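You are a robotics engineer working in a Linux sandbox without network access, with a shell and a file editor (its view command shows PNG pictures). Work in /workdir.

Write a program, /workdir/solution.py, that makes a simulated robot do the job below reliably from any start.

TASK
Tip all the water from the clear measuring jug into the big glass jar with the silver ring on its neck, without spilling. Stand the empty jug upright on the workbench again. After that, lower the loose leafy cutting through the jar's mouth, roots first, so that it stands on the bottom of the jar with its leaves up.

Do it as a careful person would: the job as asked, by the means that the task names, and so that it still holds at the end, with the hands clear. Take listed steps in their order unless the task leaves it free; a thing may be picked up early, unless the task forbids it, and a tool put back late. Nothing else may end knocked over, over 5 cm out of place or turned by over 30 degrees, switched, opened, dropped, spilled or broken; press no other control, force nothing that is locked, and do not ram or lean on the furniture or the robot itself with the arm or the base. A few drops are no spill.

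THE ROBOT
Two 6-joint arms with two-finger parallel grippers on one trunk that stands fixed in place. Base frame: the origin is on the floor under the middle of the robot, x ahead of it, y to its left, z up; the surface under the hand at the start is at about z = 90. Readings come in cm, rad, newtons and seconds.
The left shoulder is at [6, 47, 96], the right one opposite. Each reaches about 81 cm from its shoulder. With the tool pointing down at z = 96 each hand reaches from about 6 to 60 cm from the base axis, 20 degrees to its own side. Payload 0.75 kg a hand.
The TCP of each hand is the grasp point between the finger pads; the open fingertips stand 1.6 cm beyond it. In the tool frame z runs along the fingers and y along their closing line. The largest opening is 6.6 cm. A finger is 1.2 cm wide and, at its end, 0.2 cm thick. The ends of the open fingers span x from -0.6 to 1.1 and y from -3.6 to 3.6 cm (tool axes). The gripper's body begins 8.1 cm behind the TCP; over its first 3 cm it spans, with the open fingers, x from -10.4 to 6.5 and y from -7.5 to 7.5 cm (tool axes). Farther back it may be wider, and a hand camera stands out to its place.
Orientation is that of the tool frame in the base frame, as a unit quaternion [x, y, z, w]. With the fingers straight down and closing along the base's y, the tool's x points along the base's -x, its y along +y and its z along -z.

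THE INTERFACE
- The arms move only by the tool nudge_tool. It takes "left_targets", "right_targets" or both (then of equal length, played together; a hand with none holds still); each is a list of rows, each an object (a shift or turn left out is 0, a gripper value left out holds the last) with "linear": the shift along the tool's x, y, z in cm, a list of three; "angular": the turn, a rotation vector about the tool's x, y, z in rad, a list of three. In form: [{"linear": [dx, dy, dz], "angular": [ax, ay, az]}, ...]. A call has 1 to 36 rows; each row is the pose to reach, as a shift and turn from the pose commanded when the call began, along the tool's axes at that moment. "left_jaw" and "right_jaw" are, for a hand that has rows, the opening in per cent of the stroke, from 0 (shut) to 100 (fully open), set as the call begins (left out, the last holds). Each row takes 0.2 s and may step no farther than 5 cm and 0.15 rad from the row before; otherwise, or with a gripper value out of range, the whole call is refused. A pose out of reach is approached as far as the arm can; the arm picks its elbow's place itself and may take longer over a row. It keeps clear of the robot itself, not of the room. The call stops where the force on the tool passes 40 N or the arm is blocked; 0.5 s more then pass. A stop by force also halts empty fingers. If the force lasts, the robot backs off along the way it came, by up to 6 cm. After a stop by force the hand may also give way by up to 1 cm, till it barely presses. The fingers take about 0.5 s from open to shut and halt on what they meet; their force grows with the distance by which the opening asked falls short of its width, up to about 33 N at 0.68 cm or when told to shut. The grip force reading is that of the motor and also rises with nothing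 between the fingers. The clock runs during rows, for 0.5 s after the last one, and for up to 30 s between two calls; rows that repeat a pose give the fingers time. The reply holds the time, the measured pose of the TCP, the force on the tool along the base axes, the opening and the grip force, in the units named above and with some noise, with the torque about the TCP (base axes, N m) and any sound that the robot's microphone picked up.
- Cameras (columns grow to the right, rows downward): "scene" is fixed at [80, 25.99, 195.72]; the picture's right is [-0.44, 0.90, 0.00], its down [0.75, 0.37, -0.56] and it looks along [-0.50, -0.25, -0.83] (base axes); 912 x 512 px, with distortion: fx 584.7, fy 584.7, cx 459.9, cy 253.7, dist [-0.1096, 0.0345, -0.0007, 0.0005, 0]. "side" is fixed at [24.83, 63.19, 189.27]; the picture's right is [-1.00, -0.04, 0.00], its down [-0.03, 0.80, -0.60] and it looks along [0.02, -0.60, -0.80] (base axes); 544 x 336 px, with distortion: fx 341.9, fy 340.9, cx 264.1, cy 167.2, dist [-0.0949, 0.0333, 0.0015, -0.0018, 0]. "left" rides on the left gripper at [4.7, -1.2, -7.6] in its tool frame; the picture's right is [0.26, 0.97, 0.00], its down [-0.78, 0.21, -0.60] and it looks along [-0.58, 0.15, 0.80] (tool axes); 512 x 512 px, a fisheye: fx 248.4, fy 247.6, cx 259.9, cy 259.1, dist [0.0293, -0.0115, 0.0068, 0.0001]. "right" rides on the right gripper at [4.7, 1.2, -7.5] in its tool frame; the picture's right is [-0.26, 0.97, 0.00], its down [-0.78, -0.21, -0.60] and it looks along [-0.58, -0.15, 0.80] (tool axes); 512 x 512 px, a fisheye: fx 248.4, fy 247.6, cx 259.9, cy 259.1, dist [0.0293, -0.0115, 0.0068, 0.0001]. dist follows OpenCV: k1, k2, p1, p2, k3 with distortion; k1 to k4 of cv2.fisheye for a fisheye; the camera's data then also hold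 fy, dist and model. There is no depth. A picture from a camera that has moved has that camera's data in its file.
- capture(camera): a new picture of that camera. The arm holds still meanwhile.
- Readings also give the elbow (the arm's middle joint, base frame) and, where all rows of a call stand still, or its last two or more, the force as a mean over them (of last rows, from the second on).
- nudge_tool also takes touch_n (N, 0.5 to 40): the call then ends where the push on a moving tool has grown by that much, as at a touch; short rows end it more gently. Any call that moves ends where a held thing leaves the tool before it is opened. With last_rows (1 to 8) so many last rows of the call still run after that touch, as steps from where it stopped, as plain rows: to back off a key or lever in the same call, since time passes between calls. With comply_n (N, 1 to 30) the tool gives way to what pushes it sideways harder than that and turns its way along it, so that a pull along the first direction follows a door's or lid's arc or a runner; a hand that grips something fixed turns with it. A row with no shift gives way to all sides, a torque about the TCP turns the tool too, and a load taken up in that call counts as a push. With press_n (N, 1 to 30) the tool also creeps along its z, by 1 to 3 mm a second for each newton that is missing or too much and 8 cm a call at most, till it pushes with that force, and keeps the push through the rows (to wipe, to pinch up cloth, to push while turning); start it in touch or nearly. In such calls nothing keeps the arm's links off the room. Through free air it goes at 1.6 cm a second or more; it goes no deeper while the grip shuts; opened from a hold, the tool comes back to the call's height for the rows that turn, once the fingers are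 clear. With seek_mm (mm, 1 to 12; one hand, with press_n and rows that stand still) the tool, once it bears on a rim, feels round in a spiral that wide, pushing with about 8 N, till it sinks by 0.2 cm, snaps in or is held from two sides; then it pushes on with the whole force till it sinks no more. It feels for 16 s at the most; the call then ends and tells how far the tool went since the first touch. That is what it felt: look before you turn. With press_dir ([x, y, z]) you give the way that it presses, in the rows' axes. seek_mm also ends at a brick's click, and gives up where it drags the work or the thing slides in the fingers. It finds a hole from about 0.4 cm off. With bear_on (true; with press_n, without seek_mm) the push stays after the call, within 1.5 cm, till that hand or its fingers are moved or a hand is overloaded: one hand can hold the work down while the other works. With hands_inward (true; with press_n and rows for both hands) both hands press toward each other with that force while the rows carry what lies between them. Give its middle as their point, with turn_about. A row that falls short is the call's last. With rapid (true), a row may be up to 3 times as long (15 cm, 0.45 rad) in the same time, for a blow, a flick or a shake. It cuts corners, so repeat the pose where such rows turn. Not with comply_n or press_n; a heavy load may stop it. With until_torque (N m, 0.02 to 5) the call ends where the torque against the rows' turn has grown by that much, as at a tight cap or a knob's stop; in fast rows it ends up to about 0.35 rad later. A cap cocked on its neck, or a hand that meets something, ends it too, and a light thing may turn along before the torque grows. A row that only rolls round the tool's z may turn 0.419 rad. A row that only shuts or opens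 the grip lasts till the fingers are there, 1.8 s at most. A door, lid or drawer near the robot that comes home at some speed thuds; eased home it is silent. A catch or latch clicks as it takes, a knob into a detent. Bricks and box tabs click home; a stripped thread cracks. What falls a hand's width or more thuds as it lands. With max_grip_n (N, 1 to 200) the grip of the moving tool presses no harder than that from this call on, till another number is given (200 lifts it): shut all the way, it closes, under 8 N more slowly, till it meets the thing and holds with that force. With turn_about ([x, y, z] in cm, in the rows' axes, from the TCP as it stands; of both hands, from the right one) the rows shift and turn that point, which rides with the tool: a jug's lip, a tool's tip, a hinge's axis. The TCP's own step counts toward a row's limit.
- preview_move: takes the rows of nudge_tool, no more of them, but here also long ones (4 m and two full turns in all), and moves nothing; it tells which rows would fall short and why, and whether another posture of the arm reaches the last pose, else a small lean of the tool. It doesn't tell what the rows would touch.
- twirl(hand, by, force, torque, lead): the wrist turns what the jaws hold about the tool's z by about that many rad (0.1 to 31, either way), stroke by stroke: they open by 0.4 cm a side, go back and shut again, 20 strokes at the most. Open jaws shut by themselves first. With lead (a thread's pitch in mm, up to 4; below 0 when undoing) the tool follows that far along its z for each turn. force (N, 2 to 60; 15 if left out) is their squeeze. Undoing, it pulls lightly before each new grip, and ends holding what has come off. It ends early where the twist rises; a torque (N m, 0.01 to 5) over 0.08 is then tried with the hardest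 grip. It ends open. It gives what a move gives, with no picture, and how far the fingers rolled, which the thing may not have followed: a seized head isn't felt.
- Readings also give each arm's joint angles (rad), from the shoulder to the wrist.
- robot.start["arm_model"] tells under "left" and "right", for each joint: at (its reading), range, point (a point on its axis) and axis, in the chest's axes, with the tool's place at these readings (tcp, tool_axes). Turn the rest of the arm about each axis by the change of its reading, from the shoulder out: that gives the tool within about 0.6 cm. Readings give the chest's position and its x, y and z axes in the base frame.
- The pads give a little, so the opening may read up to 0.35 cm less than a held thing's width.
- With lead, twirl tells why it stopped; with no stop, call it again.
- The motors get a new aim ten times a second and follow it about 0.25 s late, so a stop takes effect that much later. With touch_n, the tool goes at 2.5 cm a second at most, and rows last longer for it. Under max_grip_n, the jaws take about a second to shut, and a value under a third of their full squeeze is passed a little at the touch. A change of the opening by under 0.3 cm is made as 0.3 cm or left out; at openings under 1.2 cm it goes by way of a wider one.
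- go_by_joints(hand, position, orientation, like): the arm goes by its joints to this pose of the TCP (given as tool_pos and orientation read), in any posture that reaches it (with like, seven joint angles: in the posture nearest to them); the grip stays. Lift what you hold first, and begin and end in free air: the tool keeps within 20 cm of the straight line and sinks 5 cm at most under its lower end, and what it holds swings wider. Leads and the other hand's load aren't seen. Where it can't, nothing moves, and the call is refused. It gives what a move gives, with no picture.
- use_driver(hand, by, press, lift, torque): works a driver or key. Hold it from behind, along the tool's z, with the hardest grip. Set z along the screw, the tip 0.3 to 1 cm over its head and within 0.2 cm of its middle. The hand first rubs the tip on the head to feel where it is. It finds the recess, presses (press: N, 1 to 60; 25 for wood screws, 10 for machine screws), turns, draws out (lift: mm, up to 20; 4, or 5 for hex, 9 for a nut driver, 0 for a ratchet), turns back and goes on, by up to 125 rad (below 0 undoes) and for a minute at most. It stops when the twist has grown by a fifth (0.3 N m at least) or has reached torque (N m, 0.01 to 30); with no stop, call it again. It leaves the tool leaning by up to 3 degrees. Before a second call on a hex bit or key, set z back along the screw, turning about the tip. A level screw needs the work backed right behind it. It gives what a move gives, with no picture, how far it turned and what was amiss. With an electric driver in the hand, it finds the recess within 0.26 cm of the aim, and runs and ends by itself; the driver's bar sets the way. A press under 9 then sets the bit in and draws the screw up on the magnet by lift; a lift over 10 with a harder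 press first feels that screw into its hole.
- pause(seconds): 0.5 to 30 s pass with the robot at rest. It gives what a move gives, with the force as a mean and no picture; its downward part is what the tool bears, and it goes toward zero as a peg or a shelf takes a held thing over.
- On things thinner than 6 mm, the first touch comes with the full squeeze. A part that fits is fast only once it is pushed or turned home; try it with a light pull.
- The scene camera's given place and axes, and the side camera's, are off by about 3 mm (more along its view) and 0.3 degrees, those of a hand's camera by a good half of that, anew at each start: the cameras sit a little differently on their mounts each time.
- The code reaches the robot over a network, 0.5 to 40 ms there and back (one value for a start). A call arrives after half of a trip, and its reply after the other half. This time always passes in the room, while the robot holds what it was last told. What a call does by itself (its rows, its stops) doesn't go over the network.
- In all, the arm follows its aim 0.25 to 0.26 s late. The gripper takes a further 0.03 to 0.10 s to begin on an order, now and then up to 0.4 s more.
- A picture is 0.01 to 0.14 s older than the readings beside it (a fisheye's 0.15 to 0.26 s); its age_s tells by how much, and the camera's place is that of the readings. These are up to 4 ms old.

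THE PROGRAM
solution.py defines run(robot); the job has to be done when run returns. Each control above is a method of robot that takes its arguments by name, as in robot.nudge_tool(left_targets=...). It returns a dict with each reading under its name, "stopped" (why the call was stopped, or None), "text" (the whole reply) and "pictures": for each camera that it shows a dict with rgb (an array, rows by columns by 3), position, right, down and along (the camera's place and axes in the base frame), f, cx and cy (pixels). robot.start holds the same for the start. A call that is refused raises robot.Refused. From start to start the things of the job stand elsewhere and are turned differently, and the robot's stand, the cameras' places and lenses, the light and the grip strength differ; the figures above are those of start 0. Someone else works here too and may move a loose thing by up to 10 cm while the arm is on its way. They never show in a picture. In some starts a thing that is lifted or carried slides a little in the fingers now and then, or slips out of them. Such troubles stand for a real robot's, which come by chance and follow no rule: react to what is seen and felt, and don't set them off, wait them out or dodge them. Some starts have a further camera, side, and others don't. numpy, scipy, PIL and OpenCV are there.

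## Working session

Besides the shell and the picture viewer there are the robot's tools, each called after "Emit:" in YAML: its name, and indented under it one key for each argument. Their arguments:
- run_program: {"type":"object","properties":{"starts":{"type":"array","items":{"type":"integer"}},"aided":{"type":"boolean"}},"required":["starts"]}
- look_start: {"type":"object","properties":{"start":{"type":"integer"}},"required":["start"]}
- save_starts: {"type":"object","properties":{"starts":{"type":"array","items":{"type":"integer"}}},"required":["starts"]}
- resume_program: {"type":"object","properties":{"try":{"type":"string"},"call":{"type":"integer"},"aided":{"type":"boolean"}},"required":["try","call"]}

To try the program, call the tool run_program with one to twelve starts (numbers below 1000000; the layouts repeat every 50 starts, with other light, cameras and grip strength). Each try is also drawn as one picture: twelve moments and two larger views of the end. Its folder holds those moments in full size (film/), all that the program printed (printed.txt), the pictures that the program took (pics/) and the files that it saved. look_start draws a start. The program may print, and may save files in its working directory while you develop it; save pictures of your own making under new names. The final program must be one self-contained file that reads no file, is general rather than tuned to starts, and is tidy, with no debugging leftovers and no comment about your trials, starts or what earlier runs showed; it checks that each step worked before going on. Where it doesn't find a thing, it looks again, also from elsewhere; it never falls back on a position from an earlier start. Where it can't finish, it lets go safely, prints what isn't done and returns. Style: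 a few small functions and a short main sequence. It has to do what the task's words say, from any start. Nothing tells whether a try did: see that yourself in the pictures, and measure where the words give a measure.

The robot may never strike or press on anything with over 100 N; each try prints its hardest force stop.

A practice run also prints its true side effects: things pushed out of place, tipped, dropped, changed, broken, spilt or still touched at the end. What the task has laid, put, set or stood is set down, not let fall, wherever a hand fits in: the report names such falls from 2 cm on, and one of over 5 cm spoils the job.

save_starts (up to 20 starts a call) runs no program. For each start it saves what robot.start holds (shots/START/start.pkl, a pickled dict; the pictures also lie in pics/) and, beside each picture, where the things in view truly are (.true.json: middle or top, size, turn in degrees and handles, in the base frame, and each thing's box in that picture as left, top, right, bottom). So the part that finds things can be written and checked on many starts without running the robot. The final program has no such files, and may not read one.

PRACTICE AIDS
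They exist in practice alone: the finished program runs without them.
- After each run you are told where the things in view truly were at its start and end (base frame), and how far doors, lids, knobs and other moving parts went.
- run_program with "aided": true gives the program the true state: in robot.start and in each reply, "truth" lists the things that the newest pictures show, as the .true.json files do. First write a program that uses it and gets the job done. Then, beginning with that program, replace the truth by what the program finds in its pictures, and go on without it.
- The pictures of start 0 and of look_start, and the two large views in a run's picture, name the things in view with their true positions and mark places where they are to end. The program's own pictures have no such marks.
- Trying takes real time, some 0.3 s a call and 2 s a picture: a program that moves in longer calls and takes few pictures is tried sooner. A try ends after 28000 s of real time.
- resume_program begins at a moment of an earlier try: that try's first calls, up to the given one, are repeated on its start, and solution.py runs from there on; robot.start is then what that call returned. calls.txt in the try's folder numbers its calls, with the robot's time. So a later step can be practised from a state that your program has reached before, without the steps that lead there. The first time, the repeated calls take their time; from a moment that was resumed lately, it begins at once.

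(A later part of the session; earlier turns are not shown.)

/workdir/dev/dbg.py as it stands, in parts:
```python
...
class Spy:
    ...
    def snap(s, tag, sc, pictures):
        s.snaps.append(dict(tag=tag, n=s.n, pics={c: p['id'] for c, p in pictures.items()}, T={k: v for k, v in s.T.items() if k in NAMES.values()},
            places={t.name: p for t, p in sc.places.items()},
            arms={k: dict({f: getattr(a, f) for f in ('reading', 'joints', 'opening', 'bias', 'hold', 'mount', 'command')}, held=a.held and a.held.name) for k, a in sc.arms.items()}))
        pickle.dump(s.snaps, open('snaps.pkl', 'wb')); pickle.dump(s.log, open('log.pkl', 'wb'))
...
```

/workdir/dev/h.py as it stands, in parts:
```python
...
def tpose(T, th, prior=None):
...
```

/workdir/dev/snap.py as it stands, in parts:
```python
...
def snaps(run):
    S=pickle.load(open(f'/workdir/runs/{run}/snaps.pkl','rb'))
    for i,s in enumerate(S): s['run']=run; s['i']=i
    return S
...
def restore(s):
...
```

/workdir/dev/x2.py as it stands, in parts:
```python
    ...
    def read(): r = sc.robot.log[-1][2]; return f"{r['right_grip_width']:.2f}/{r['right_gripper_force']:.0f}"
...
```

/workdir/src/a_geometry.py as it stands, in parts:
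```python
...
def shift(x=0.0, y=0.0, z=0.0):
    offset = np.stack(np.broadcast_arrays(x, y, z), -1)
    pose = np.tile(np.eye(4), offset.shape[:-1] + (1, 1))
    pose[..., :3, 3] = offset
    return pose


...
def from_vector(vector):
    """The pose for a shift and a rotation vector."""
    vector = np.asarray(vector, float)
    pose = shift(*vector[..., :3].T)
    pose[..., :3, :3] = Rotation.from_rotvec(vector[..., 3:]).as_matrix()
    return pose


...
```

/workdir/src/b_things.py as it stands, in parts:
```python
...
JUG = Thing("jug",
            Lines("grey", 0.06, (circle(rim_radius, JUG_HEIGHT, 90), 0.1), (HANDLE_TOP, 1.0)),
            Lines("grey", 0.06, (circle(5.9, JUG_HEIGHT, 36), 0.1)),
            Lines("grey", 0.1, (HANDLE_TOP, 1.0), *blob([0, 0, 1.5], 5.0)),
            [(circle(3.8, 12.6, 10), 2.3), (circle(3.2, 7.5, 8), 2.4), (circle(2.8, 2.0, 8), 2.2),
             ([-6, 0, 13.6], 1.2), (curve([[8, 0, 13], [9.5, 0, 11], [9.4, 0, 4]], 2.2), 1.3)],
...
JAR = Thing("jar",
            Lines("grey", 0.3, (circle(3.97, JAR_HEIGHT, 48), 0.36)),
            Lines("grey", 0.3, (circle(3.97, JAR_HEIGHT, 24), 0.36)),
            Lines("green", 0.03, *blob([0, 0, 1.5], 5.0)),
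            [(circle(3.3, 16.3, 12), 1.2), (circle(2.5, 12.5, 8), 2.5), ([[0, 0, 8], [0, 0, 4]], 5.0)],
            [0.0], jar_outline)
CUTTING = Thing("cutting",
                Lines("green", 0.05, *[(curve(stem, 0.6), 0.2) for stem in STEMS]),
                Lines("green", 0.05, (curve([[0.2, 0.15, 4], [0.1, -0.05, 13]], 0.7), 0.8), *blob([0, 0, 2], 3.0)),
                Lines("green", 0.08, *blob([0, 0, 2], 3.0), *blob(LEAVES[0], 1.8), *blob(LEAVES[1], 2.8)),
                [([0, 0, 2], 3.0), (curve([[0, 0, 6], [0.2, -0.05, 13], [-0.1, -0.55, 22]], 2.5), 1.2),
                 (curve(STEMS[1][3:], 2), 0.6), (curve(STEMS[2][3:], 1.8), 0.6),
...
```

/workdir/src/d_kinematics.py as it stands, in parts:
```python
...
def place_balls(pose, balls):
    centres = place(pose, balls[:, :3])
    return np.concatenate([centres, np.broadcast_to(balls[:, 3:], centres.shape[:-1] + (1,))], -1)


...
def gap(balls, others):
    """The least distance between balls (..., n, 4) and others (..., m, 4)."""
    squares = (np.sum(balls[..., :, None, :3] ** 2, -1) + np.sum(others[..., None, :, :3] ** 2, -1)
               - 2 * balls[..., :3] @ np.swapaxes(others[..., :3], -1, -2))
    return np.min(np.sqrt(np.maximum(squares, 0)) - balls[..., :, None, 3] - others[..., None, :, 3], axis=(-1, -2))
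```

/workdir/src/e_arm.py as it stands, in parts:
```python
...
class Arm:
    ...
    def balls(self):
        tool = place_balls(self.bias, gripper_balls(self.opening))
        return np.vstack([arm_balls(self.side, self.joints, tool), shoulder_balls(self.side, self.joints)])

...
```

View /workdir/pics/a.png

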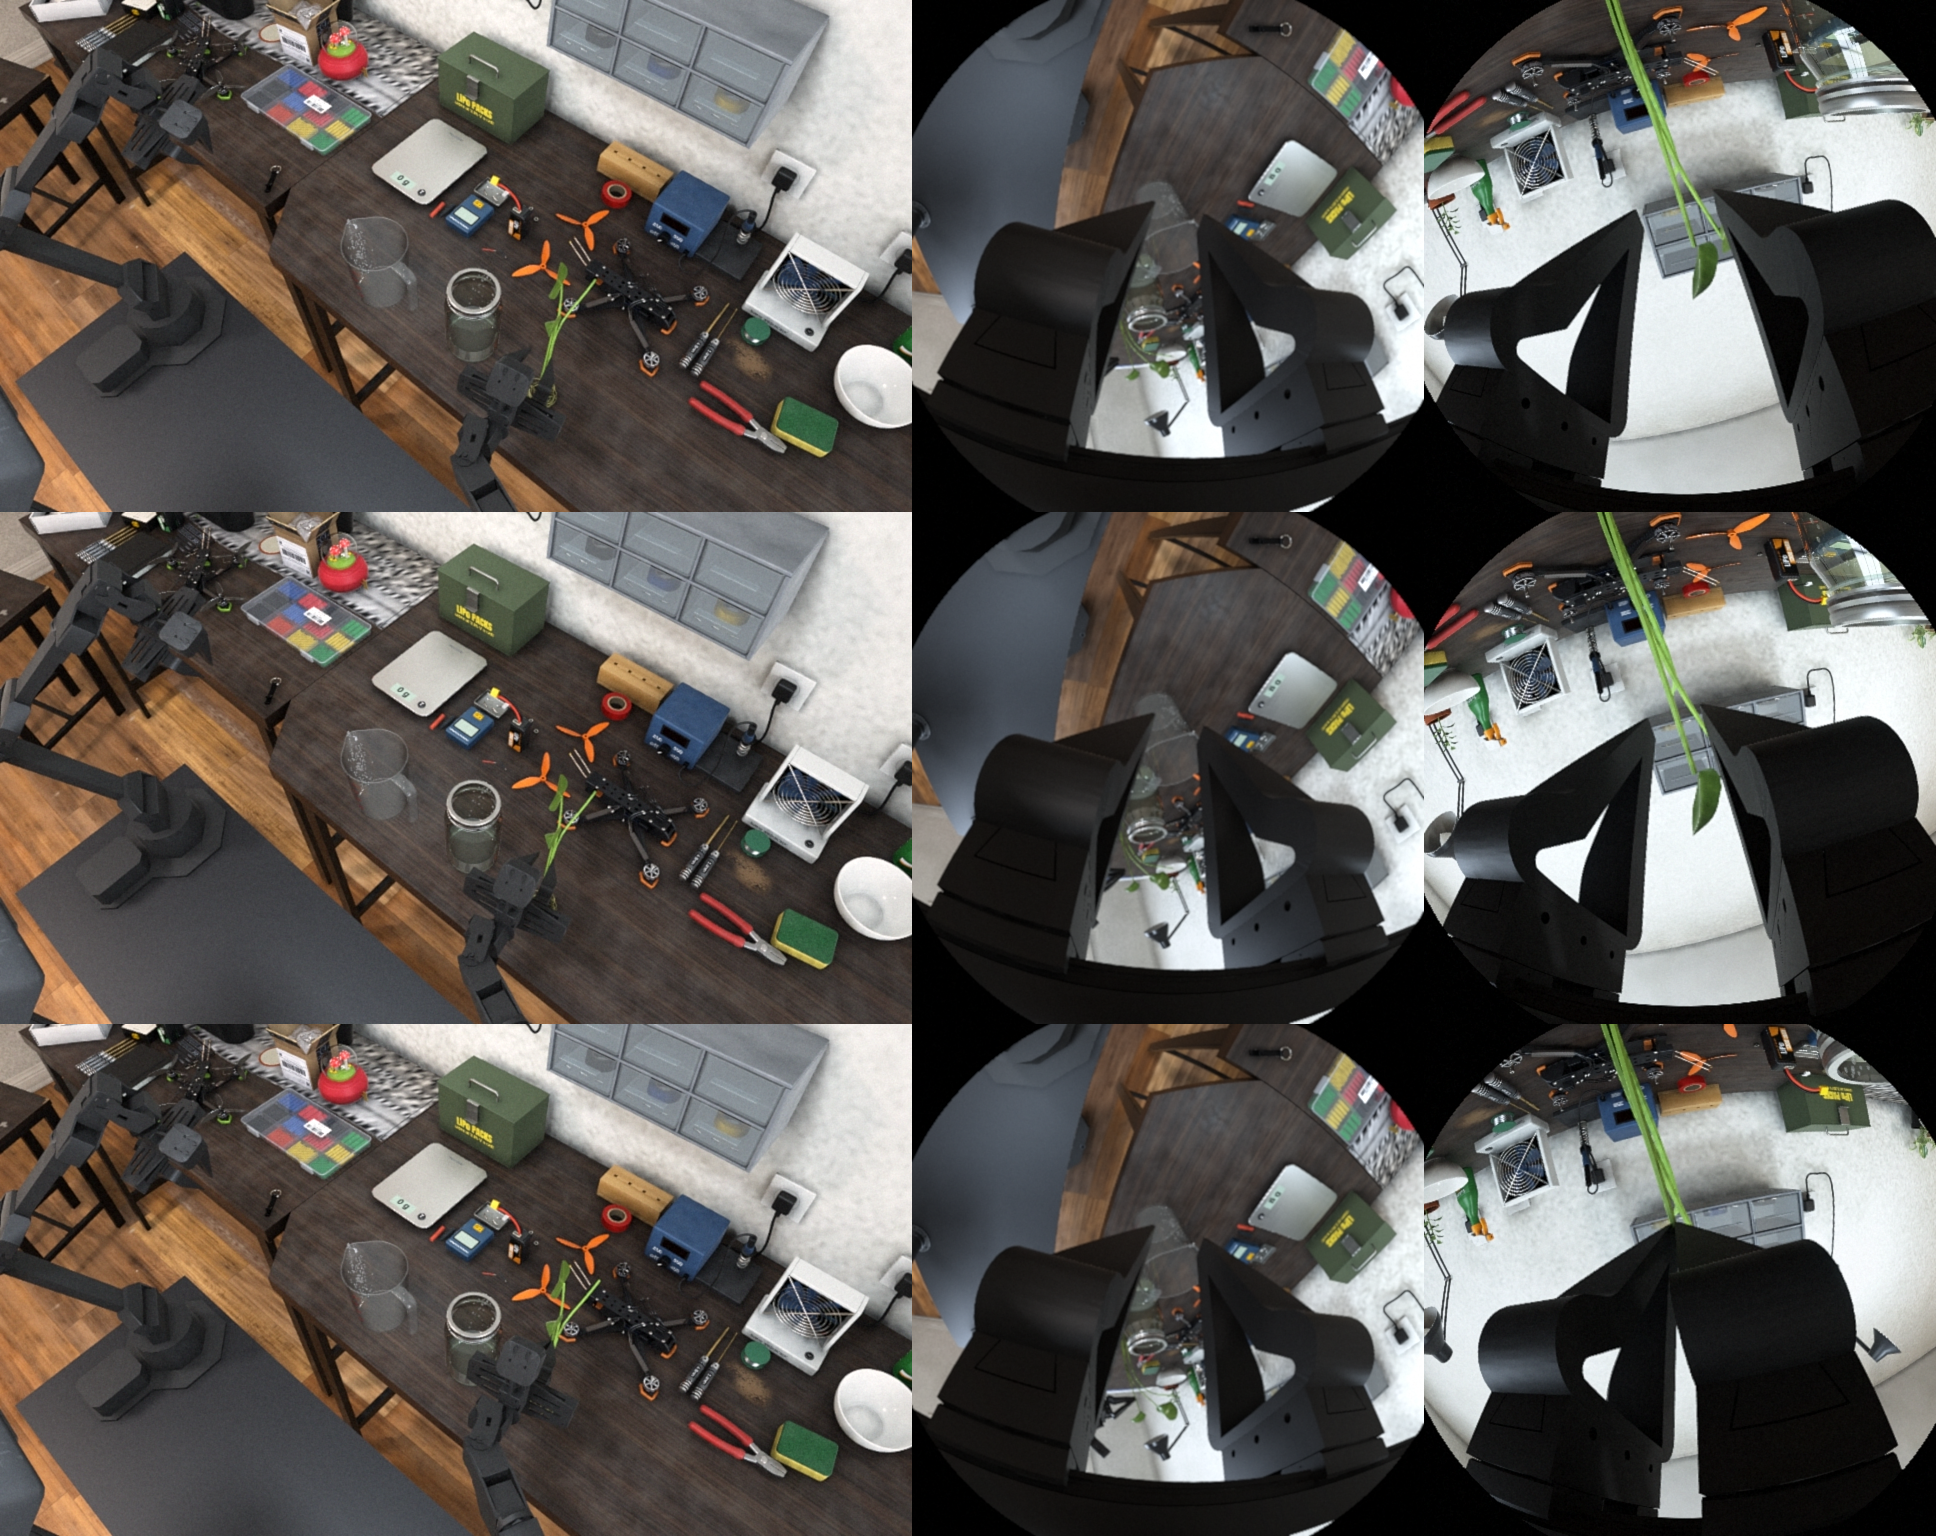

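```bash
cd /workdir && python -c "
import cv2,numpy as np
d='runs/040_start129/pics/'
rows=[]
for a,b,c in ((300,301,302),(305,306,307),(317,318,319)):
    s=cv2.imread(d+f'{a}_scene.png'); l=cv2.imread(d+f'{b}_left.png'); r=cv2.imread(d+f'{c}_right.png')
    rows.append(np.hstack([s,l,r]))
cv2.imwrite('pics/a.png',np.vstack(rows))
"; cat dev/h.py
```

```text
# ---- debugging harness
import pickle, time, inspect
def wrap(a): return (a + np.pi) % (2 * np.pi) - np.pi
np.set_printoptions(precision=2, suppress=True, linewidth=220)
NAMES = {JUG: 'measuring jug', JAR: 'big mason jar', CUTTING: 'pothos cutting'}
OFF = {JUG: (-1.5, 0, 0), JAR: (0, 0, 0), CUTTING: (4.55, 1.97, 0)}
MID = {JUG: 7.22, JAR: 8.7, CUTTING: 13.9}
def tpose(T, th, prior=None):
    t = T[NAMES[th]]
    if prior is None: return standing(t['centre'][0], t['centre'][1], 0 if th is JAR else t['yaw'] * DEG) @ shift(*OFF[th]) @ shift(z=t['foot_top_z'][0] - 90)
    c = -np.array(OFF[th], float) + [0, 0, MID[th]]
    def res(v):
        p = prior @ from_vector(v); r = list((place(p, c[None])[0] - t['centre']) / .03) + [(lean(p) / DEG - t['tilt']) / .5] + list(v[3:] / DEG / [1.0 if th is JUG else 5, 5, 5])
        if t['tilt'] < 60 and th is not JAR: r.append(wrap(heading(p) - t['yaw'] * DEG) / DEG / .5)
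        if th is JUG: r += list((place(p, np.array([[9.6, 0, 8.0]]))[0] - t['handles'][0]) / .05)
        return r
    return prior @ from_vector(least_squares(res, np.full(6, 1e-3)).x)
def vec(p): v = to_vector(p); return np.r_[v[:3], v[3:] / DEG]
def sup(sights): return ' '.join(f'{t.name[:3]}/{c[0]}:{s.support:.2f}*{s.shown:.1f}' for (t, c), s in sights.items() if s.shown > .05)
def stack(): return '>'.join(f.function for f in inspect.stack()[::-1] if f.function in ('pour', 'plant', 'stand_jug', 'fetch', 'grip', 'put_back', 'survey', 'let_go', 'turn_round'))
def say(*a): print(*a, file=open('log.txt', 'a'))
class Spy:
    def __init__(s, robot):
        s.r = robot; s.start = robot.start; s.Refused = robot.Refused; s.T = {}; s.n = 0; s.t = 0; s.see(robot.start); s.shots = {c: 0 for c in robot.start['pictures']}; s.snaps = []; s.log = []
    def see(s, r):
        for t in r.get('truth', []):
            if t['name'] in NAMES.values():
                old = s.T.get(t['name']); s.T[t['name']] = t
                if old and norm(np.subtract(old['centre'], t['centre'])) > .25 and not (SC and SC[0].holder({v: k for k, v in NAMES.items()}[t['name']])): say('  !! moved', s.n, t['name'], old['centre'], old['yaw'], '->', t['centre'], t['yaw'], 'tilt', t['tilt'])
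        s.t = r.get('t', s.t)
    def __getattr__(s, k):
        def f(**a):
            s.n += 1; r = getattr(s.r, k)(**a); s.see(r)
            for c, p in r.get('pictures', {}).items():
                s.shots[c] = s.shots.get(c, 0) + 1; p['id'] = (c, s.shots[c]); p['box'] = {t['name']: t.get('box') for t in r.get('truth', []) if t['name'] in NAMES.values()}
            s.log.append((k, a, {x: y for x, y in r.items() if x not in ('pictures', 'truth', 'text')}))
            extra = [l for l in r['text'].split('\n') if not l.startswith(('left_', 'right_', 't:', 'chest', 'left joints allow', 'right joints allow', 'taken', 'stops so far'))]
            if extra: say('  !! call', s.n, k, stack(), extra)
            return r
        return f
SC = []; _capture, _keep, _run, _init, _plan = Scene.capture, Look.keep, run, Scene.__init__, best_plan
def init(sc, robot): _init(sc, robot); SC.append(sc)
def capture(sc):
    P = _capture(sc); s = sc.robot
    s.snaps.append(dict(tag=stack(), n=s.n, pics={c: p['id'] for c, p in P.items()}, box={c: p['box'] for c, p in P.items()}, T=dict(s.T), places={t.name: p for t, p in sc.places.items()},
        arms={k: dict({f: getattr(a, f) for f in ('reading', 'joints', 'opening', 'bias', 'hold', 'mount', 'command')}, held=a.held and a.held.name) for k, a in sc.arms.items()}))
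    pickle.dump(s.snaps, open('snaps.pkl', 'wb')); pickle.dump(s.log, open('log.pkl', 'wb'))
    return P
def keep(look):
    sc = look.scene; s = sc.robot; th = list(look.frames)[-1]; arm = look.frames[th].parent and sc.holder(th); before = sc.where(th) if arm else None
    cheat = CHEAT and th is not CUTTING
    if not cheat: _keep(look)
    est = look.frames[th].pose(); txt = f'{len(s.snaps) - 1} n{s.n} t{s.t:.0f} {stack()} {sup(look.sights)} ev {look.evidence(th):.1f}'
    if NAMES[th] in s.T and NAMES[JAR] in s.T and JAR in look.frames:
        jar, tj = look.frames[JAR].pose()[:3, 3], tpose(s.T, JAR)[:3, 3]
        if arm:
            tr = tpose(s.T, th, before if th is JUG else est); pt = (LIP if th is JUG else np.zeros(3))[None]; rel = place(tr, pt)[0] - tj
            txt += f' | tilt {lean(tr) / DEG:.0f} true {rel} err {place(est, pt)[0] - jar - rel} was {place(before, pt)[0] - sc.places[JAR][:3, 3] - rel} rot {vec(inv(tr) @ est)[3:].round()} w {arm.opening}'
        else: txt += f' | err {vec(inv(tpose(s.T, th)) @ est)[[0, 1, 2, 5]]} jar {(jar - tj)[:2]}'
    txt += ' b ' + ' '.join(str(vec(inv(a.reading) @ look.hands[k].pose()).round(1)) for k, a in sc.arms.items() if look.hands[k].error.any() and (not arm or a is arm))
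    say(txt)
    if cheat:
        for t in look.frames:
            if not sc.holder(t): sc.places[t] = tpose(s.T, t)
    return look
def best_plan(*a):
    p = _plan(*a)
    if 'shifting_ways' not in [f.function for f in inspect.stack()]: say('  plan', a[1].name, round(float(p.score), 2), p.score and (p.arm.side, p.grasp[:3, 3], round(-np.arcsin(p.grasp[2, 2]) / DEG), round(heading(p.way[-1] @ turn('y', lean(p.way[-1]))) / DEG)))
    return p
Scene.__init__, Scene.capture, Look.keep = init, capture, keep
if CHEAT:
    _cameras = Look.cameras
    Look.cameras = lambda look, th: list(look.views) if th is not CUTTING and 'find' not in [f.function for f in inspect.stack()] else _cameras(look, th)
_release = release
def release(sc, arm):
    s = sc.robot; th = arm.held
    if th and NAMES[th] in s.T: say('  release', th.name, 'est z %.2f' % (sc.where(th)[2, 3] - 90), 'true', s.T[NAMES[th]]['foot_top_z'][0] - 90, 'tilt', s.T[NAMES[th]]['tilt'], 'Fz', [r[arm.side + '_ft_force'][2] for k, a, r in s.log[-14:] if k == 'nudge_tool'])
    _release(sc, arm)
if 'plant' in MODE:
    def pour(scene): survey(scene, [JAR, JUG, CUTTING])
    def stand_jug(scene): pass
if 'moved' in MODE:
    _fetch, _post, DONE = fetch, post_lookout, set()
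    def fake(scene, th, key, away=None):
        if key in DONE: return
        DONE.add(key); rng = np.random.default_rng(int(scene.places[JAR][0, 3] * 10) + len(DONE))
        for _ in range(200):
            a = rng.uniform(0, 6.28); p = shift(*(rng.uniform(4, 10) * np.array([np.cos(a), np.sin(a)]))) @ scene.places[th] @ turn('z', 0 if th is JAR else rng.uniform(-.5, .5))
            if 28 < p[0, 3] < 52 and all(gap(place_balls(p, th.balls), place_balls(scene.where(t), t.balls)) > 2 for t in scene.places if t is not th):
                if away is None or norm((scene.places[th] - away)[:2, 3]) > norm((p - away)[:2, 3]) - 2: break
        say('  !! FAKE', th.name, (scene.places[th] - p)[:2, 3]); scene.places[th] = p
    def fetch(scene, job):
        fake(scene, job.thing, job.thing.name, shift(*SHOULDER['left' if job is POUR else 'right'])); return _fetch(scene, job)
    def post_lookout(scene, job, plan):
        _post(scene, job, plan)
    _job_plan = job_plan
    def job_plan(scene, job, start=None):
        if scene.holder(job.thing): fake(scene, JAR, job.thing.name + 'jar')
        return _job_plan(scene, job, start)
def run(robot):
    t = time.time(); spy = Spy(robot); _run(spy); say('end', spy.n, 't', spy.t, 'real', round(time.time() - t), [(t['centre'], t['yaw'], t['tilt']) for t in spy.T.values()])
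```

View /workdir/pics/a.png

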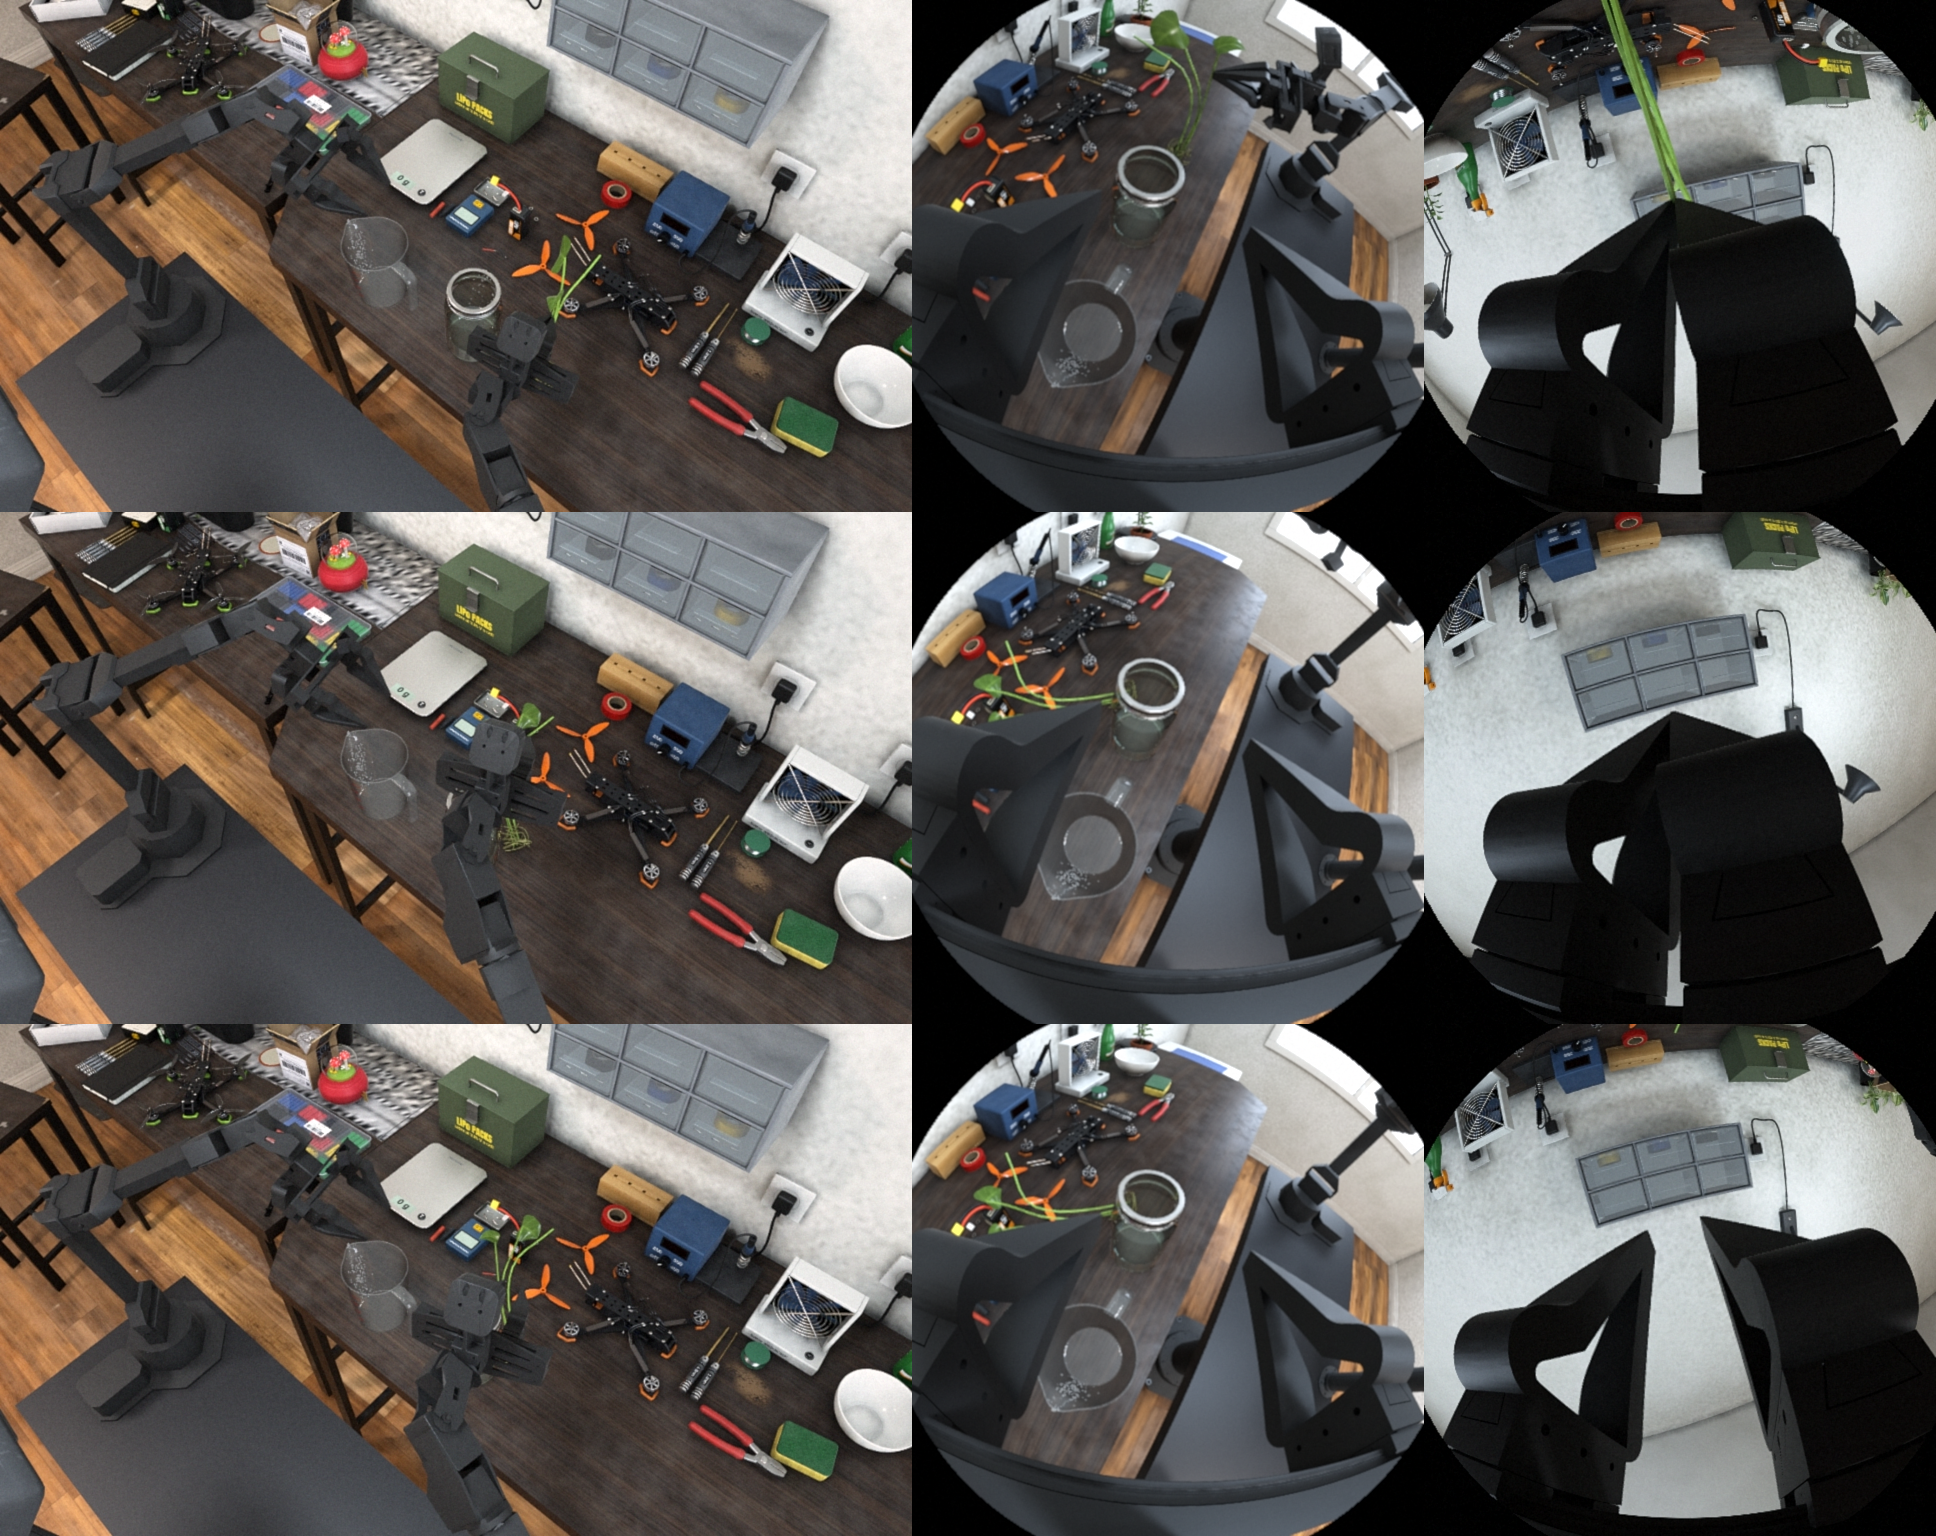

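```bash
cd /workdir && cat > dev/t129.py <<'E'
exec(open('/workdir/dev/snap.py').read())
L=pickle.load(open('runs/040_start129/log.pkl','rb')); S=snaps('040_start129')
s=S[38]; sc,P=restore(s); a=sc.arms['right']
k,arg,r=L[287]
print(k,len(arg['right_targets']),r['stopped'],r['right_ft_force'],r['right_grip_width'],r['right_gripper_force'])
print('before',L[283][2]['right_ft_force'],L[283][2]['right_grip_width'],L[283][2]['right_gripper_force'])
lead=a.reading[:3,3]-a.command[:3,3]
jar=place_balls(tpose(s['T'],JAR),JAR.balls); jug=place_balls(tpose(s['T'],JUG),JUG.balls)
for i,row in enumerate(arg['right_targets']):
    p=shift(*lead)@a.command@from_vector(row['linear']+row['angular'])@a.bias@a.hold
    b=place_balls(p,CUTTING.balls)
    print(i+1,p[:3,3],'gap jar %.1f jug %.1f other arm %.1f'%(gap(b,jar),gap(b,jug),gap(b,sc.arms['left'].balls())))
E
python dev/t129.py; echo; grep -n '!!\|plan\|release\|^end' runs/040_start126/log.txt | cut -c1-260; echo; cat runs/040_start126/printed.txt; echo; head -16 runs/040_start122/log.txt | cut -c1-200
```

```text
nudge_tool 14 stopped in row 13 (right hand): the held thing left the tool; the commanded pose is now the measured one [0.0, -1.7, -1.5] 0.0 26.3
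before [3.5, 4.7, -2.6] 0.12 33.5
1 [ 39.8  -18.1   95.93] gap jar 6.4 jug 21.1 other arm 24.6
2 [ 39.79 -17.91  96.93] gap jar 6.2 jug 20.9 other arm 24.3
3 [ 39.77 -17.62  98.44] gap jar 6.1 jug 20.6 other arm 23.8
4 [ 39.75 -17.33  99.95] gap jar 5.8 jug 20.5 other arm 23.4
5 [ 39.74 -17.05 101.46] gap jar 5.6 jug 20.4 other arm 23.1
6 [ 39.72 -16.7  102.96] gap jar 5.5 jug 20.4 other arm 22.8
7 [ 39.73 -16.09 104.4 ] gap jar 5.0 jug 20.2 other arm 22.3
8 [ 39.74 -15.47 105.83] gap jar 4.5 jug 20.0 other arm 22.0
9 [ 39.75 -14.82 107.25] gap jar 4.2 jug 19.8 other arm 21.7
10 [ 39.77 -14.14 108.66] gap jar 4.3 jug 19.7 other arm 21.5
11 [ 39.78 -13.38 109.92] gap jar 4.4 jug 19.5 other arm 21.2
12 [ 39.8  -11.82 109.91] gap jar 3.3 jug 18.2 other arm 19.7
13 [ 39.82 -10.78 109.91] gap jar 2.6 jug 17.3 other arm 18.7
14 [ 39.83 -10.26 109.91] gap jar 2.4 jug 16.9 other arm 18.2

4:  plan jug 0.0 0
5:  plan jug 0.07 ('left', array([ 9.1,  0. , 12.4]), 90, -176)
10:  release jug est z -0.05 true 0.0 tilt 0 Fz [1.3, 4.6, 4.6, 6.3, 2.3, 6.9, 13.2, -3.7, -6.9, -6.9]
12:  plan jug 0.23 ('right', array([9.5, 0.6, 9.7]), 25, 134)
18:  plan jug 0.38 ('right', array([9.53, 0.34, 9.68]), 26, 132)
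23:  !! call 113 nudge_tool pour ['stopped in row 4 (right hand): the force on the tool passed its limit at 40 N (the readings are from after the stop); the commanded pose is now the measured one']
25:  release jug est z -0.01 true 0.0 tilt 1 Fz [-8.4, -6.5, -6.3, -2.0, -4.8, -6.8, -4.9, -3.7, -1.7, -3.4, 0.5, 3.1, 4.5, -8.0]
32:  plan jug 0.15 ('right', array([9.5, 0.6, 9.7]), 25, 134)
38:  plan jug 0.36 ('right', array([9.57, 0.3 , 9.46]), 27, 133)
42:  !! call 209 nudge_tool pour ['stopped in row 6 (right hand): the force on the tool passed its limit at 40 N (the readings are from after the stop); the commanded pose is now the measured one']
44:  release jug est z 0.46 true 0.4000000000000057 tilt 1 Fz [-5.5, -6.7, -4.5, -2.5, -2.2, -0.3, -0.6, -4.8, -3.9, -3.5, -2.6, 3.7, 2.6, -5.1]
45:  !! moved 236 measuring jug [44.5, 16.0, 97.8] -177.0 -> [44.4, 16.1, 97.2] -177.0 tilt 0
52:  plan jug 0.13 ('right', array([9.5, 0.6, 9.7]), 5, 159)
58:  plan jug 0.4 ('right', array([9.61, 0.36, 9.81]), 6, 157)
69:  release jug est z -0.10 true 0.0 tilt 1 Fz [-9.5, -5.1, -5.3, -4.6, -1.8, -1.6, 0.5, 0.4, 2.8, 1.8, 1.4, 2.8, 2.2, -0.3]
71:44 n395 t693 plant>survey jar/s:1.00*1.0 jar/l:0.72*1.0 ev 3.4 | err [0.37 0.42 0.01 0.07] jar [0.37 0.42] b [ 0.  -0.1 -0.   0.   0.1  4.1]
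72:44 n395 t693 plant>survey jar/s:1.00*1.0 jar/l:0.72*1.0 cut/s:0.99*1.0 cut/l:0.75*0.9 cut/r:1.00*0.8 ev 3.9 | err [ 0.09  0.44 -0.03 -0.27] jar [ 0.39 -0.07] b [-0.  -0.2 -0.1  0.5 -0.4  3.8] [ 0.8 -0.2  0.2  1.   2.4 -0.4]
73:  plan cutting 0.06 ('right', array([ 0.7 , -1.25, 21.03]), 2, -111)
74:  plan cutting 0.06 ('right', array([ 0.7 , -1.25, 21.03]), 2, -111)
75:45 n402 t720 plant>fetch>grip jar/s:1.00*1.0 jar/l:0.54*1.0 jar/r:0.62*0.8 cut/s:0.99*1.0 cut/l:0.86*0.9 cut/r:0.97*0.7 ev 3.8 | err [ 0.39  0.42  0.19 -1.74] jar [ 0.52 -0.59] b [-0.3 -0.  -0.1 -0.4 -1.5  3.8] [ 0.9  0.6  0.7 -1.7  1.  -0.8]
76:46 n407 t723 plant>fetch>grip jar/s:1.00*1.0 jar/l:0.40*1.0 jar/r:0.69*0.8 cut/s:1.00*1.0 cut/l:0.85*0.9 cut/r:0.95*0.6 ev 3.7 | err [ 0.44  0.4   0.19 -1.18] jar [ 0.5  -0.73] b [-0.2 -0.  -0.1 -0.3 -1.3  3.9] [ 0.8  0.6  0.7 -1.6  0.7 -1.1]
77:47 n412 t727 plant>fetch>grip jar/s:1.00*1.0 jar/l:0.48*1.0 jar/r:0.74*0.8 cut/s:0.99*1.0 cut/l:0.85*0.9 cut/r:1.00*0.6 ev 3.6 | err [ 0.42  0.4   0.19 -1.39] jar [ 0.51 -0.73] b [-0.3 -0.  -0.1 -0.6 -1.4  4. ] [ 0.8  0.6  0.7 -1.5  0.7 -1.2]
78:48 n418 t732 plant>fetch>grip jar/s:1.00*1.0 jar/l:0.45*1.0 jar/r:0.79*0.8 cut/s:1.00*1.0 cut/l:0.84*0.9 cut/r:1.00*0.6 ev 3.5 | err [ 0.46  0.41  0.19 -1.23] jar [ 0.53 -0.74] b [-0.3 -0.  -0.1 -0.6 -1.5  3.9] [ 0.7  0.5  0.8 -1.2  0.7 -1.4]
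79:49 n426 t742 plant>fetch jar/s:1.00*1.0 jar/l:0.46*1.0 jar/r:0.56*0.8 cut/s:0.97*1.0 cut/l:0.86*0.9 cut/r:1.00*0.4 ev 3.3 | tilt 6 true [  0.81 -20.45   6.16] err [-0.09  0.09  0.03] was [ 2.26 -0.28  0.02] rot [-0.  0. -0.] w 0.0 b [ 0.8  0.4  0.7 -1.6  3.
80:  plan cutting 0.3 ('right', array([ 0.47, -1.09, 20.89]), 4, -111)
81:50 n432 t750 plant>fetch jar/s:1.00*1.0 jar/l:0.98*1.0 jar/r:0.62*0.8 cut/s:0.96*1.0 cut/l:0.84*0.7 cut/r:0.96*0.5 ev 3.2 | tilt 6 true [  0.82 -20.29   6.44] err [-0.08  0.   -0.  ] was [ 0.12 -0.05  0.02] rot [-0.  0.  0.] w 0.0 b [ 0.8  0.5  0.7 -1.9  3.
82:51 n437 t758 plant>fetch jar/s:1.00*1.0 jar/l:1.00*1.0 cut/s:0.95*0.9 cut/l:0.83*1.0 cut/r:1.00*0.4 ev 3.4 | tilt 4 true [ 0.71 -9.65 22.07] err [-0.04 -0.09 -0.16] was [-0.71 -0.01 -0.49] rot [ 0. -0. -1.] w 0.0 b [ 0.5  0.6  0.5 -1.4  2.3 -2.9]
83:52 n442 t765 plant>fetch jar/s:0.99*1.0 jar/l:0.99*1.0 cut/s:0.98*0.9 cut/l:0.97*0.9 cut/r:1.00*0.4 ev 3.7 | tilt 2 true [ 0.68 -0.15 20.94] err [ 0.02 -0.17 -0.16] was [-0.32 -0.14 -0.79] rot [-0. -0.  1.] w 0.0 b [-0.   0.4  0.2 -0.7  0.7 -3. ]
84:53 n446 t767 plant jar/s:0.99*1.0 jar/l:0.97*1.0 cut/s:1.00*0.9 cut/l:0.99*0.9 cut/r:1.00*0.4 ev 3.8 | tilt 2 true [ 0.67 -0.14 20.93] err [ 0.03 -0.16 -0.12] was [-0.   -0.17 -0.13] rot [0. 0. 1.] w 0.0 b [-0.   0.4  0.2 -0.6  0.6 -3. ]
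85:54 n453 t773 plant jar/s:0.97*1.0 jar/l:0.87*1.0 cut/s:0.99*0.9 cut/l:0.98*0.9 cut/r:1.00*0.4 ev 3.7 | tilt 2 true [ 0.1   0.2  17.73] err [ 0.09 -0.03 -0.18] was [ 0.05 -0.09 -0.22] rot [0. 0. 0.] w 0.0 b [-0.1  0.4  0.2 -0.6  0.5 -3. ]
86:55 n460 t780 plant jar/s:0.99*1.0 jar/l:0.83*1.0 cut/s:0.99*0.9 cut/l:0.97*0.9 cut/r:1.00*0.4 ev 3.8 | tilt 0 true [ 0.04  0.24 18.3 ] err [-0.06 -0.17 -0.12] was [-0.11 -0.15 -0.19] rot [-0.  0.  1.] w 0.0 b [-0.1  0.4  0.2 -0.7  0.4 -3. ]
87:56 n466 t785 plant jar/s:0.93*1.0 jar/l:0.91*1.0 cut/s:0.98*0.9 cut/l:0.95*0.9 cut/r:1.00*0.4 ev 3.8 | tilt 1 true [ 0.21 -0.19 16.48] err [-0.09  0.02 -0.1 ] was [-0.07  0.04 -0.11] rot [-0.  0.  1.] w 0.0 b [-0.1  0.5  0.2 -0.8  0.4 -3.2]
88:57 n471 t788 plant jar/s:1.00*1.0 jar/l:0.89*1.0 cut/s:0.98*0.9 cut/l:0.95*0.8 cut/r:1.00*0.5 ev 3.6 | tilt 0 true [ 0.24  0.04 13.7 ] err [-0.02 -0.1  -0.16] was [-0.03 -0.09 -0.2 ] rot [0. 0. 1.] w 0.0 b [-0.1  0.5  0.2 -0.9  0.3 -3.4]
89:58 n476 t794 plant jar/s:0.99*1.0 jar/l:0.93*0.6 jar/r:0.00*0.2 cut/s:0.85*0.9 cut/l:0.71*0.8 cut/r:1.00*0.5 ev 3.0 | tilt 1 true [0.22 0.28 7.06] err [ 0.04 -0.07 -0.11] was [-0.19 -0.32 -0.3 ] rot [0. 0. 0.] w 0.0 b [-0.3  0.6  0.2 -1.2 -0.3 -3.4]
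90:  release cutting est z 0.23 true 0.5999999999999943 tilt 0 Fz [2.7, -2.5, 0.7, 1.6, 5.3, 4.5, 4.4, 4.6, 5.6, 5.2, 6.1, 6.3]
91:59 n500 t826 plant jar/s:1.00*1.0 jar/l:0.92*1.0 jar/r:0.24*0.8 cut/s:0.98*0.8 cut/l:0.71*0.9 cut/r:0.79*0.7 ev 3.3 | err [ 0.16  0.31 -0.37 -0.47] jar [ 0.32 -0.21] b [-0.1 -0.3  0.8  0.9 -1.   2.9] [-0.3  0.8  0.1 -1.8 -0.9 -3.6]
92:end 504 t 843.0 real 1146 [([44.1, 16.1, 97.2], -178.0, 0), ([55.9, -3.5, 98.7], -79.0, 0), ([55.8, 1.7, 104.3], -112.0, 0)]

pour: the right arm was stopped: stopped in row 4 (right hand): the force on the tool passed its limit at 40 N (the readings are from after the stop); the commanded pose is now the measured one
pour: the right arm was stopped: stopped in row 6 (right hand): the force on the tool passed its limit at 40 N (the readings are from after the stop); the commanded pose is now the measured one

0 n8 t12 pour>survey jar/s:0.98*1.0 jar/l:0.94*1.0 jar/r:0.84*1.0 ev 5.2 | err [-0.62 -0.08 -0.01  0.25] jar [-0.62 -0.08] b [-0.5 -0.2 -0.   1.6 -1.1  2. ] [-0.1 -0.3 -0.   1.4  0.2  0.7]
0 n8 t12 pour>survey jar/s:0.97*1.0 jar/l:0.93*1.0 jar/r:0.84*1.0 jug/s:0.95*1.0 jug/l:0.74*0.9 jug/r:0.57*1.0 ev 3.1 | err [0.44 0.07 0.01 0.5 ] jar [-0.45 -0.17] b [-0.6 -0.2  0.1  1.7 -1.2  1.8] [-
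0 n8 t12 pour>survey jar/s:0.97*1.0 jar/l:0.94*1.0 jar/r:0.84*1.0 cut/s:0.93*1.0 cut/l:0.74*1.0 cut/r:1.00*1.0 ev 4.3 | err [-0.5   0.2  -0.03 -0.02] jar [-0.34 -0.26] b [-0.6 -0.1  0.1  1.7 -1.2  1.7
  plan jug 0.77 ('left', array([ 9.5, -0.6,  9.7]), 5, 176)
1 n14 t50 pour>fetch>grip jar/s:0.97*1.0 jar/l:0.19*0.9 jar/r:0.85*1.0 jug/s:0.97*1.0 jug/l:0.53*0.6 jug/r:0.62*1.0 ev 2.3 | err [ 0.45  0.36 -0.02  0.58] jar [-0.53 -0.46] b [-0.   0.4 -0.3 -0.8  0.6
2 n21 t57 pour>fetch>grip jar/s:0.98*1.0 jar/l:0.29*0.9 jar/r:0.86*1.0 jug/s:0.93*1.0 jug/l:0.41*0.5 jug/r:0.52*1.0 ev 2.1 | err [ 0.39  0.31 -0.01 -0.  ] jar [-0.46 -0.39] b [-0.1 -0.1 -0.1  1.3  0.5
3 n26 t60 let_go jar/s:0.97*1.0 jar/l:0.10*0.9 jar/r:0.85*1.0 ev 3.5 | err [-0.3   0.21 -0.    1.59] jar [-0.3   0.21] b [-0.1 -0.2 -0.1  1.5  0.2  1.2]
3 n26 t60 let_go jar/s:0.97*1.0 jar/l:0.19*0.8 jar/r:0.86*1.0 jug/s:0.94*1.0 jug/l:0.34*0.6 jug/r:0.60*1.0 ev 2.0 | err [ 0.35  0.09 -0.01  0.42] jar [-0.36 -0.17] b [-0.1 -0.2 -0.1  1.4  0.4  1.3]
3 n26 t60 let_go jar/s:0.97*1.0 jar/l:0.19*0.8 jar/r:0.86*1.0 cut/s:0.93*1.0 cut/l:0.52*0.9 cut/r:1.00*1.0 ev 3.9 | err [-0.71  0.17 -0.02  0.07] jar [-0.38 -0.37] b [-0.2  0.5 -0.3 -1.2 -0.3  1.5] [-
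4 n31 t91 pour>survey jar/s:0.97*1.0 jar/l:0.94*1.0 jar/r:0.86*1.0 ev 5.2 | err [-0.45 -0.18 -0.01  1.67] jar [-0.45 -0.18] b [-0.5  0.  -0.2  1.2 -1.   2.5] [-0.1 -0.2 -0.1  1.5  0.4  1.1]
4 n31 t91 pour>survey jar/s:0.96*1.0 jar/l:0.95*1.0 jar/r:0.86*1.0 jug/s:0.97*1.0 jug/l:0.74*1.0 jug/r:0.56*1.0 ev 3.2 | err [0.34 0.03 0.02 0.3 ] jar [-0.31 -0.14] b [-0.5 -0.1  0.   1.6 -1.2  1.7] [
4 n31 t91 pour>survey jar/s:0.97*1.0 jar/l:0.94*1.0 jar/r:0.86*1.0 cut/s:0.93*1.0 cut/l:0.74*1.0 cut/r:1.00*1.0 ev 4.3 | err [-0.41  0.13 -0.04 -0.02] jar [-0.23 -0.16] b [-0.5 -0.1  0.1  1.3 -1.3  1.
  plan jug 0.64 ('left', array([ 9.5, -0.6,  9.7]), 10, 175)
5 n37 t129 pour>fetch>grip jar/s:0.97*1.0 jar/l:0.17*0.8 jar/r:0.87*1.0 jug/s:0.94*1.0 jug/l:0.42*0.6 jug/r:0.65*1.0 ev 2.1 | err [0.3  0.24 0.02 0.13] jar [-0.36 -0.41] b [-0.1 -0.2 -0.1  1.5  0.6  1
6 n44 t134 pour>fetch>grip jar/s:0.97*1.0 jar/l:0.20*0.9 jar/r:0.88*1.0 jug/s:0.94*1.0 jug/l:0.48*0.5 jug/r:0.53*1.0 ev 2.4 | err [ 0.34  0.98 -0.09 -0.77] jar [-0.58 -1.02] b [-0.7  0.1 -0.2 -0.4 -1.
7 n49 t138 pour>fetch>grip jar/s:0.97*1.0 jar/l:0.23*0.9 jar/r:0.87*1.0 jug/s:0.93*1.0 jug/l:0.59*0.4 jug/r:0.54*1.0 ev 2.2 | err [ 0.38  0.71 -0.03  0.31] jar [-0.54 -0.88] b [-0.6  0.2 -0.3 -0.6 -1.
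```

```bash
cd /workdir && grep -l "left the tool" runs/*/log.txt | xargs -I{} sh -c 'echo {}; grep -h "left the tool" {} | cut -c1-200'; ls runs | wc -l; cat mk.sh
```

```text
runs/012_start3/log.txt
  !! call 81 nudge_tool stand_jug>set_down ['stopped in row 6 (left hand): the held thing left the tool; the commanded pose is now the measured one']
runs/015_start10/log.txt
  !! call 99 nudge_tool pour ['heard: thud', 'stopped in row 8 (left hand): the held thing left the tool; the commanded pose is now the measured one']
runs/015_start14/log.txt
  !! call 284 nudge_tool plant ['heard: thud', 'stopped in row 5 (right hand): the held thing left the tool; the commanded pose is now the measured one']
runs/016_start0/log.txt
  !! call 202 nudge_tool plant>fetch ['stopped in row 6 (right hand): the held thing left the tool; the commanded pose is now the measured one']
runs/016_start10/log.txt
  !! call 189 nudge_tool plant>fetch ['stopped in row 10 (right hand): the held thing left the tool; the commanded pose is now the measured one']
runs/016_start14/log.txt
  !! call 523 nudge_tool let_go ['heard: thud', 'stopped in row 11 (right hand): the held thing left the tool; the commanded pose is now the measured one']
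runs/016_start7/log.txt
  !! call 282 nudge_tool plant>fetch ['stopped in row 10 (right hand): the held thing left the tool; the commanded pose is now the measured one']
runs/032_start66/log.txt
  !! call 188 nudge_tool plant>fetch ['heard: thud', 'stopped in row 8 (right hand): the held thing left the tool; the commanded pose is now the measured one']
runs/038_start32/log.txt
  !! call 50 nudge_tool pour>fetch ['stopped in row 7 (left hand): the held thing left the tool; the commanded pose is now the measured one']
runs/040_start129/log.txt
  !! call 288 nudge_tool plant>fetch ['heard: thud', 'stopped in row 13 (right hand): the held thing left the tool; the commanded pose is now the measured one']
154
#!/bin/bash
# mk.sh [0|1|final]
cd /workdir
if [ "$1" = final ]; then cat src/*.py > solution.py; else (cat src/*.py; echo "CHEAT=$1; MODE='$2'"; cat dev/h.py) > solution.py; fi
python -m py_compile solution.py && wc -l solution.py
```

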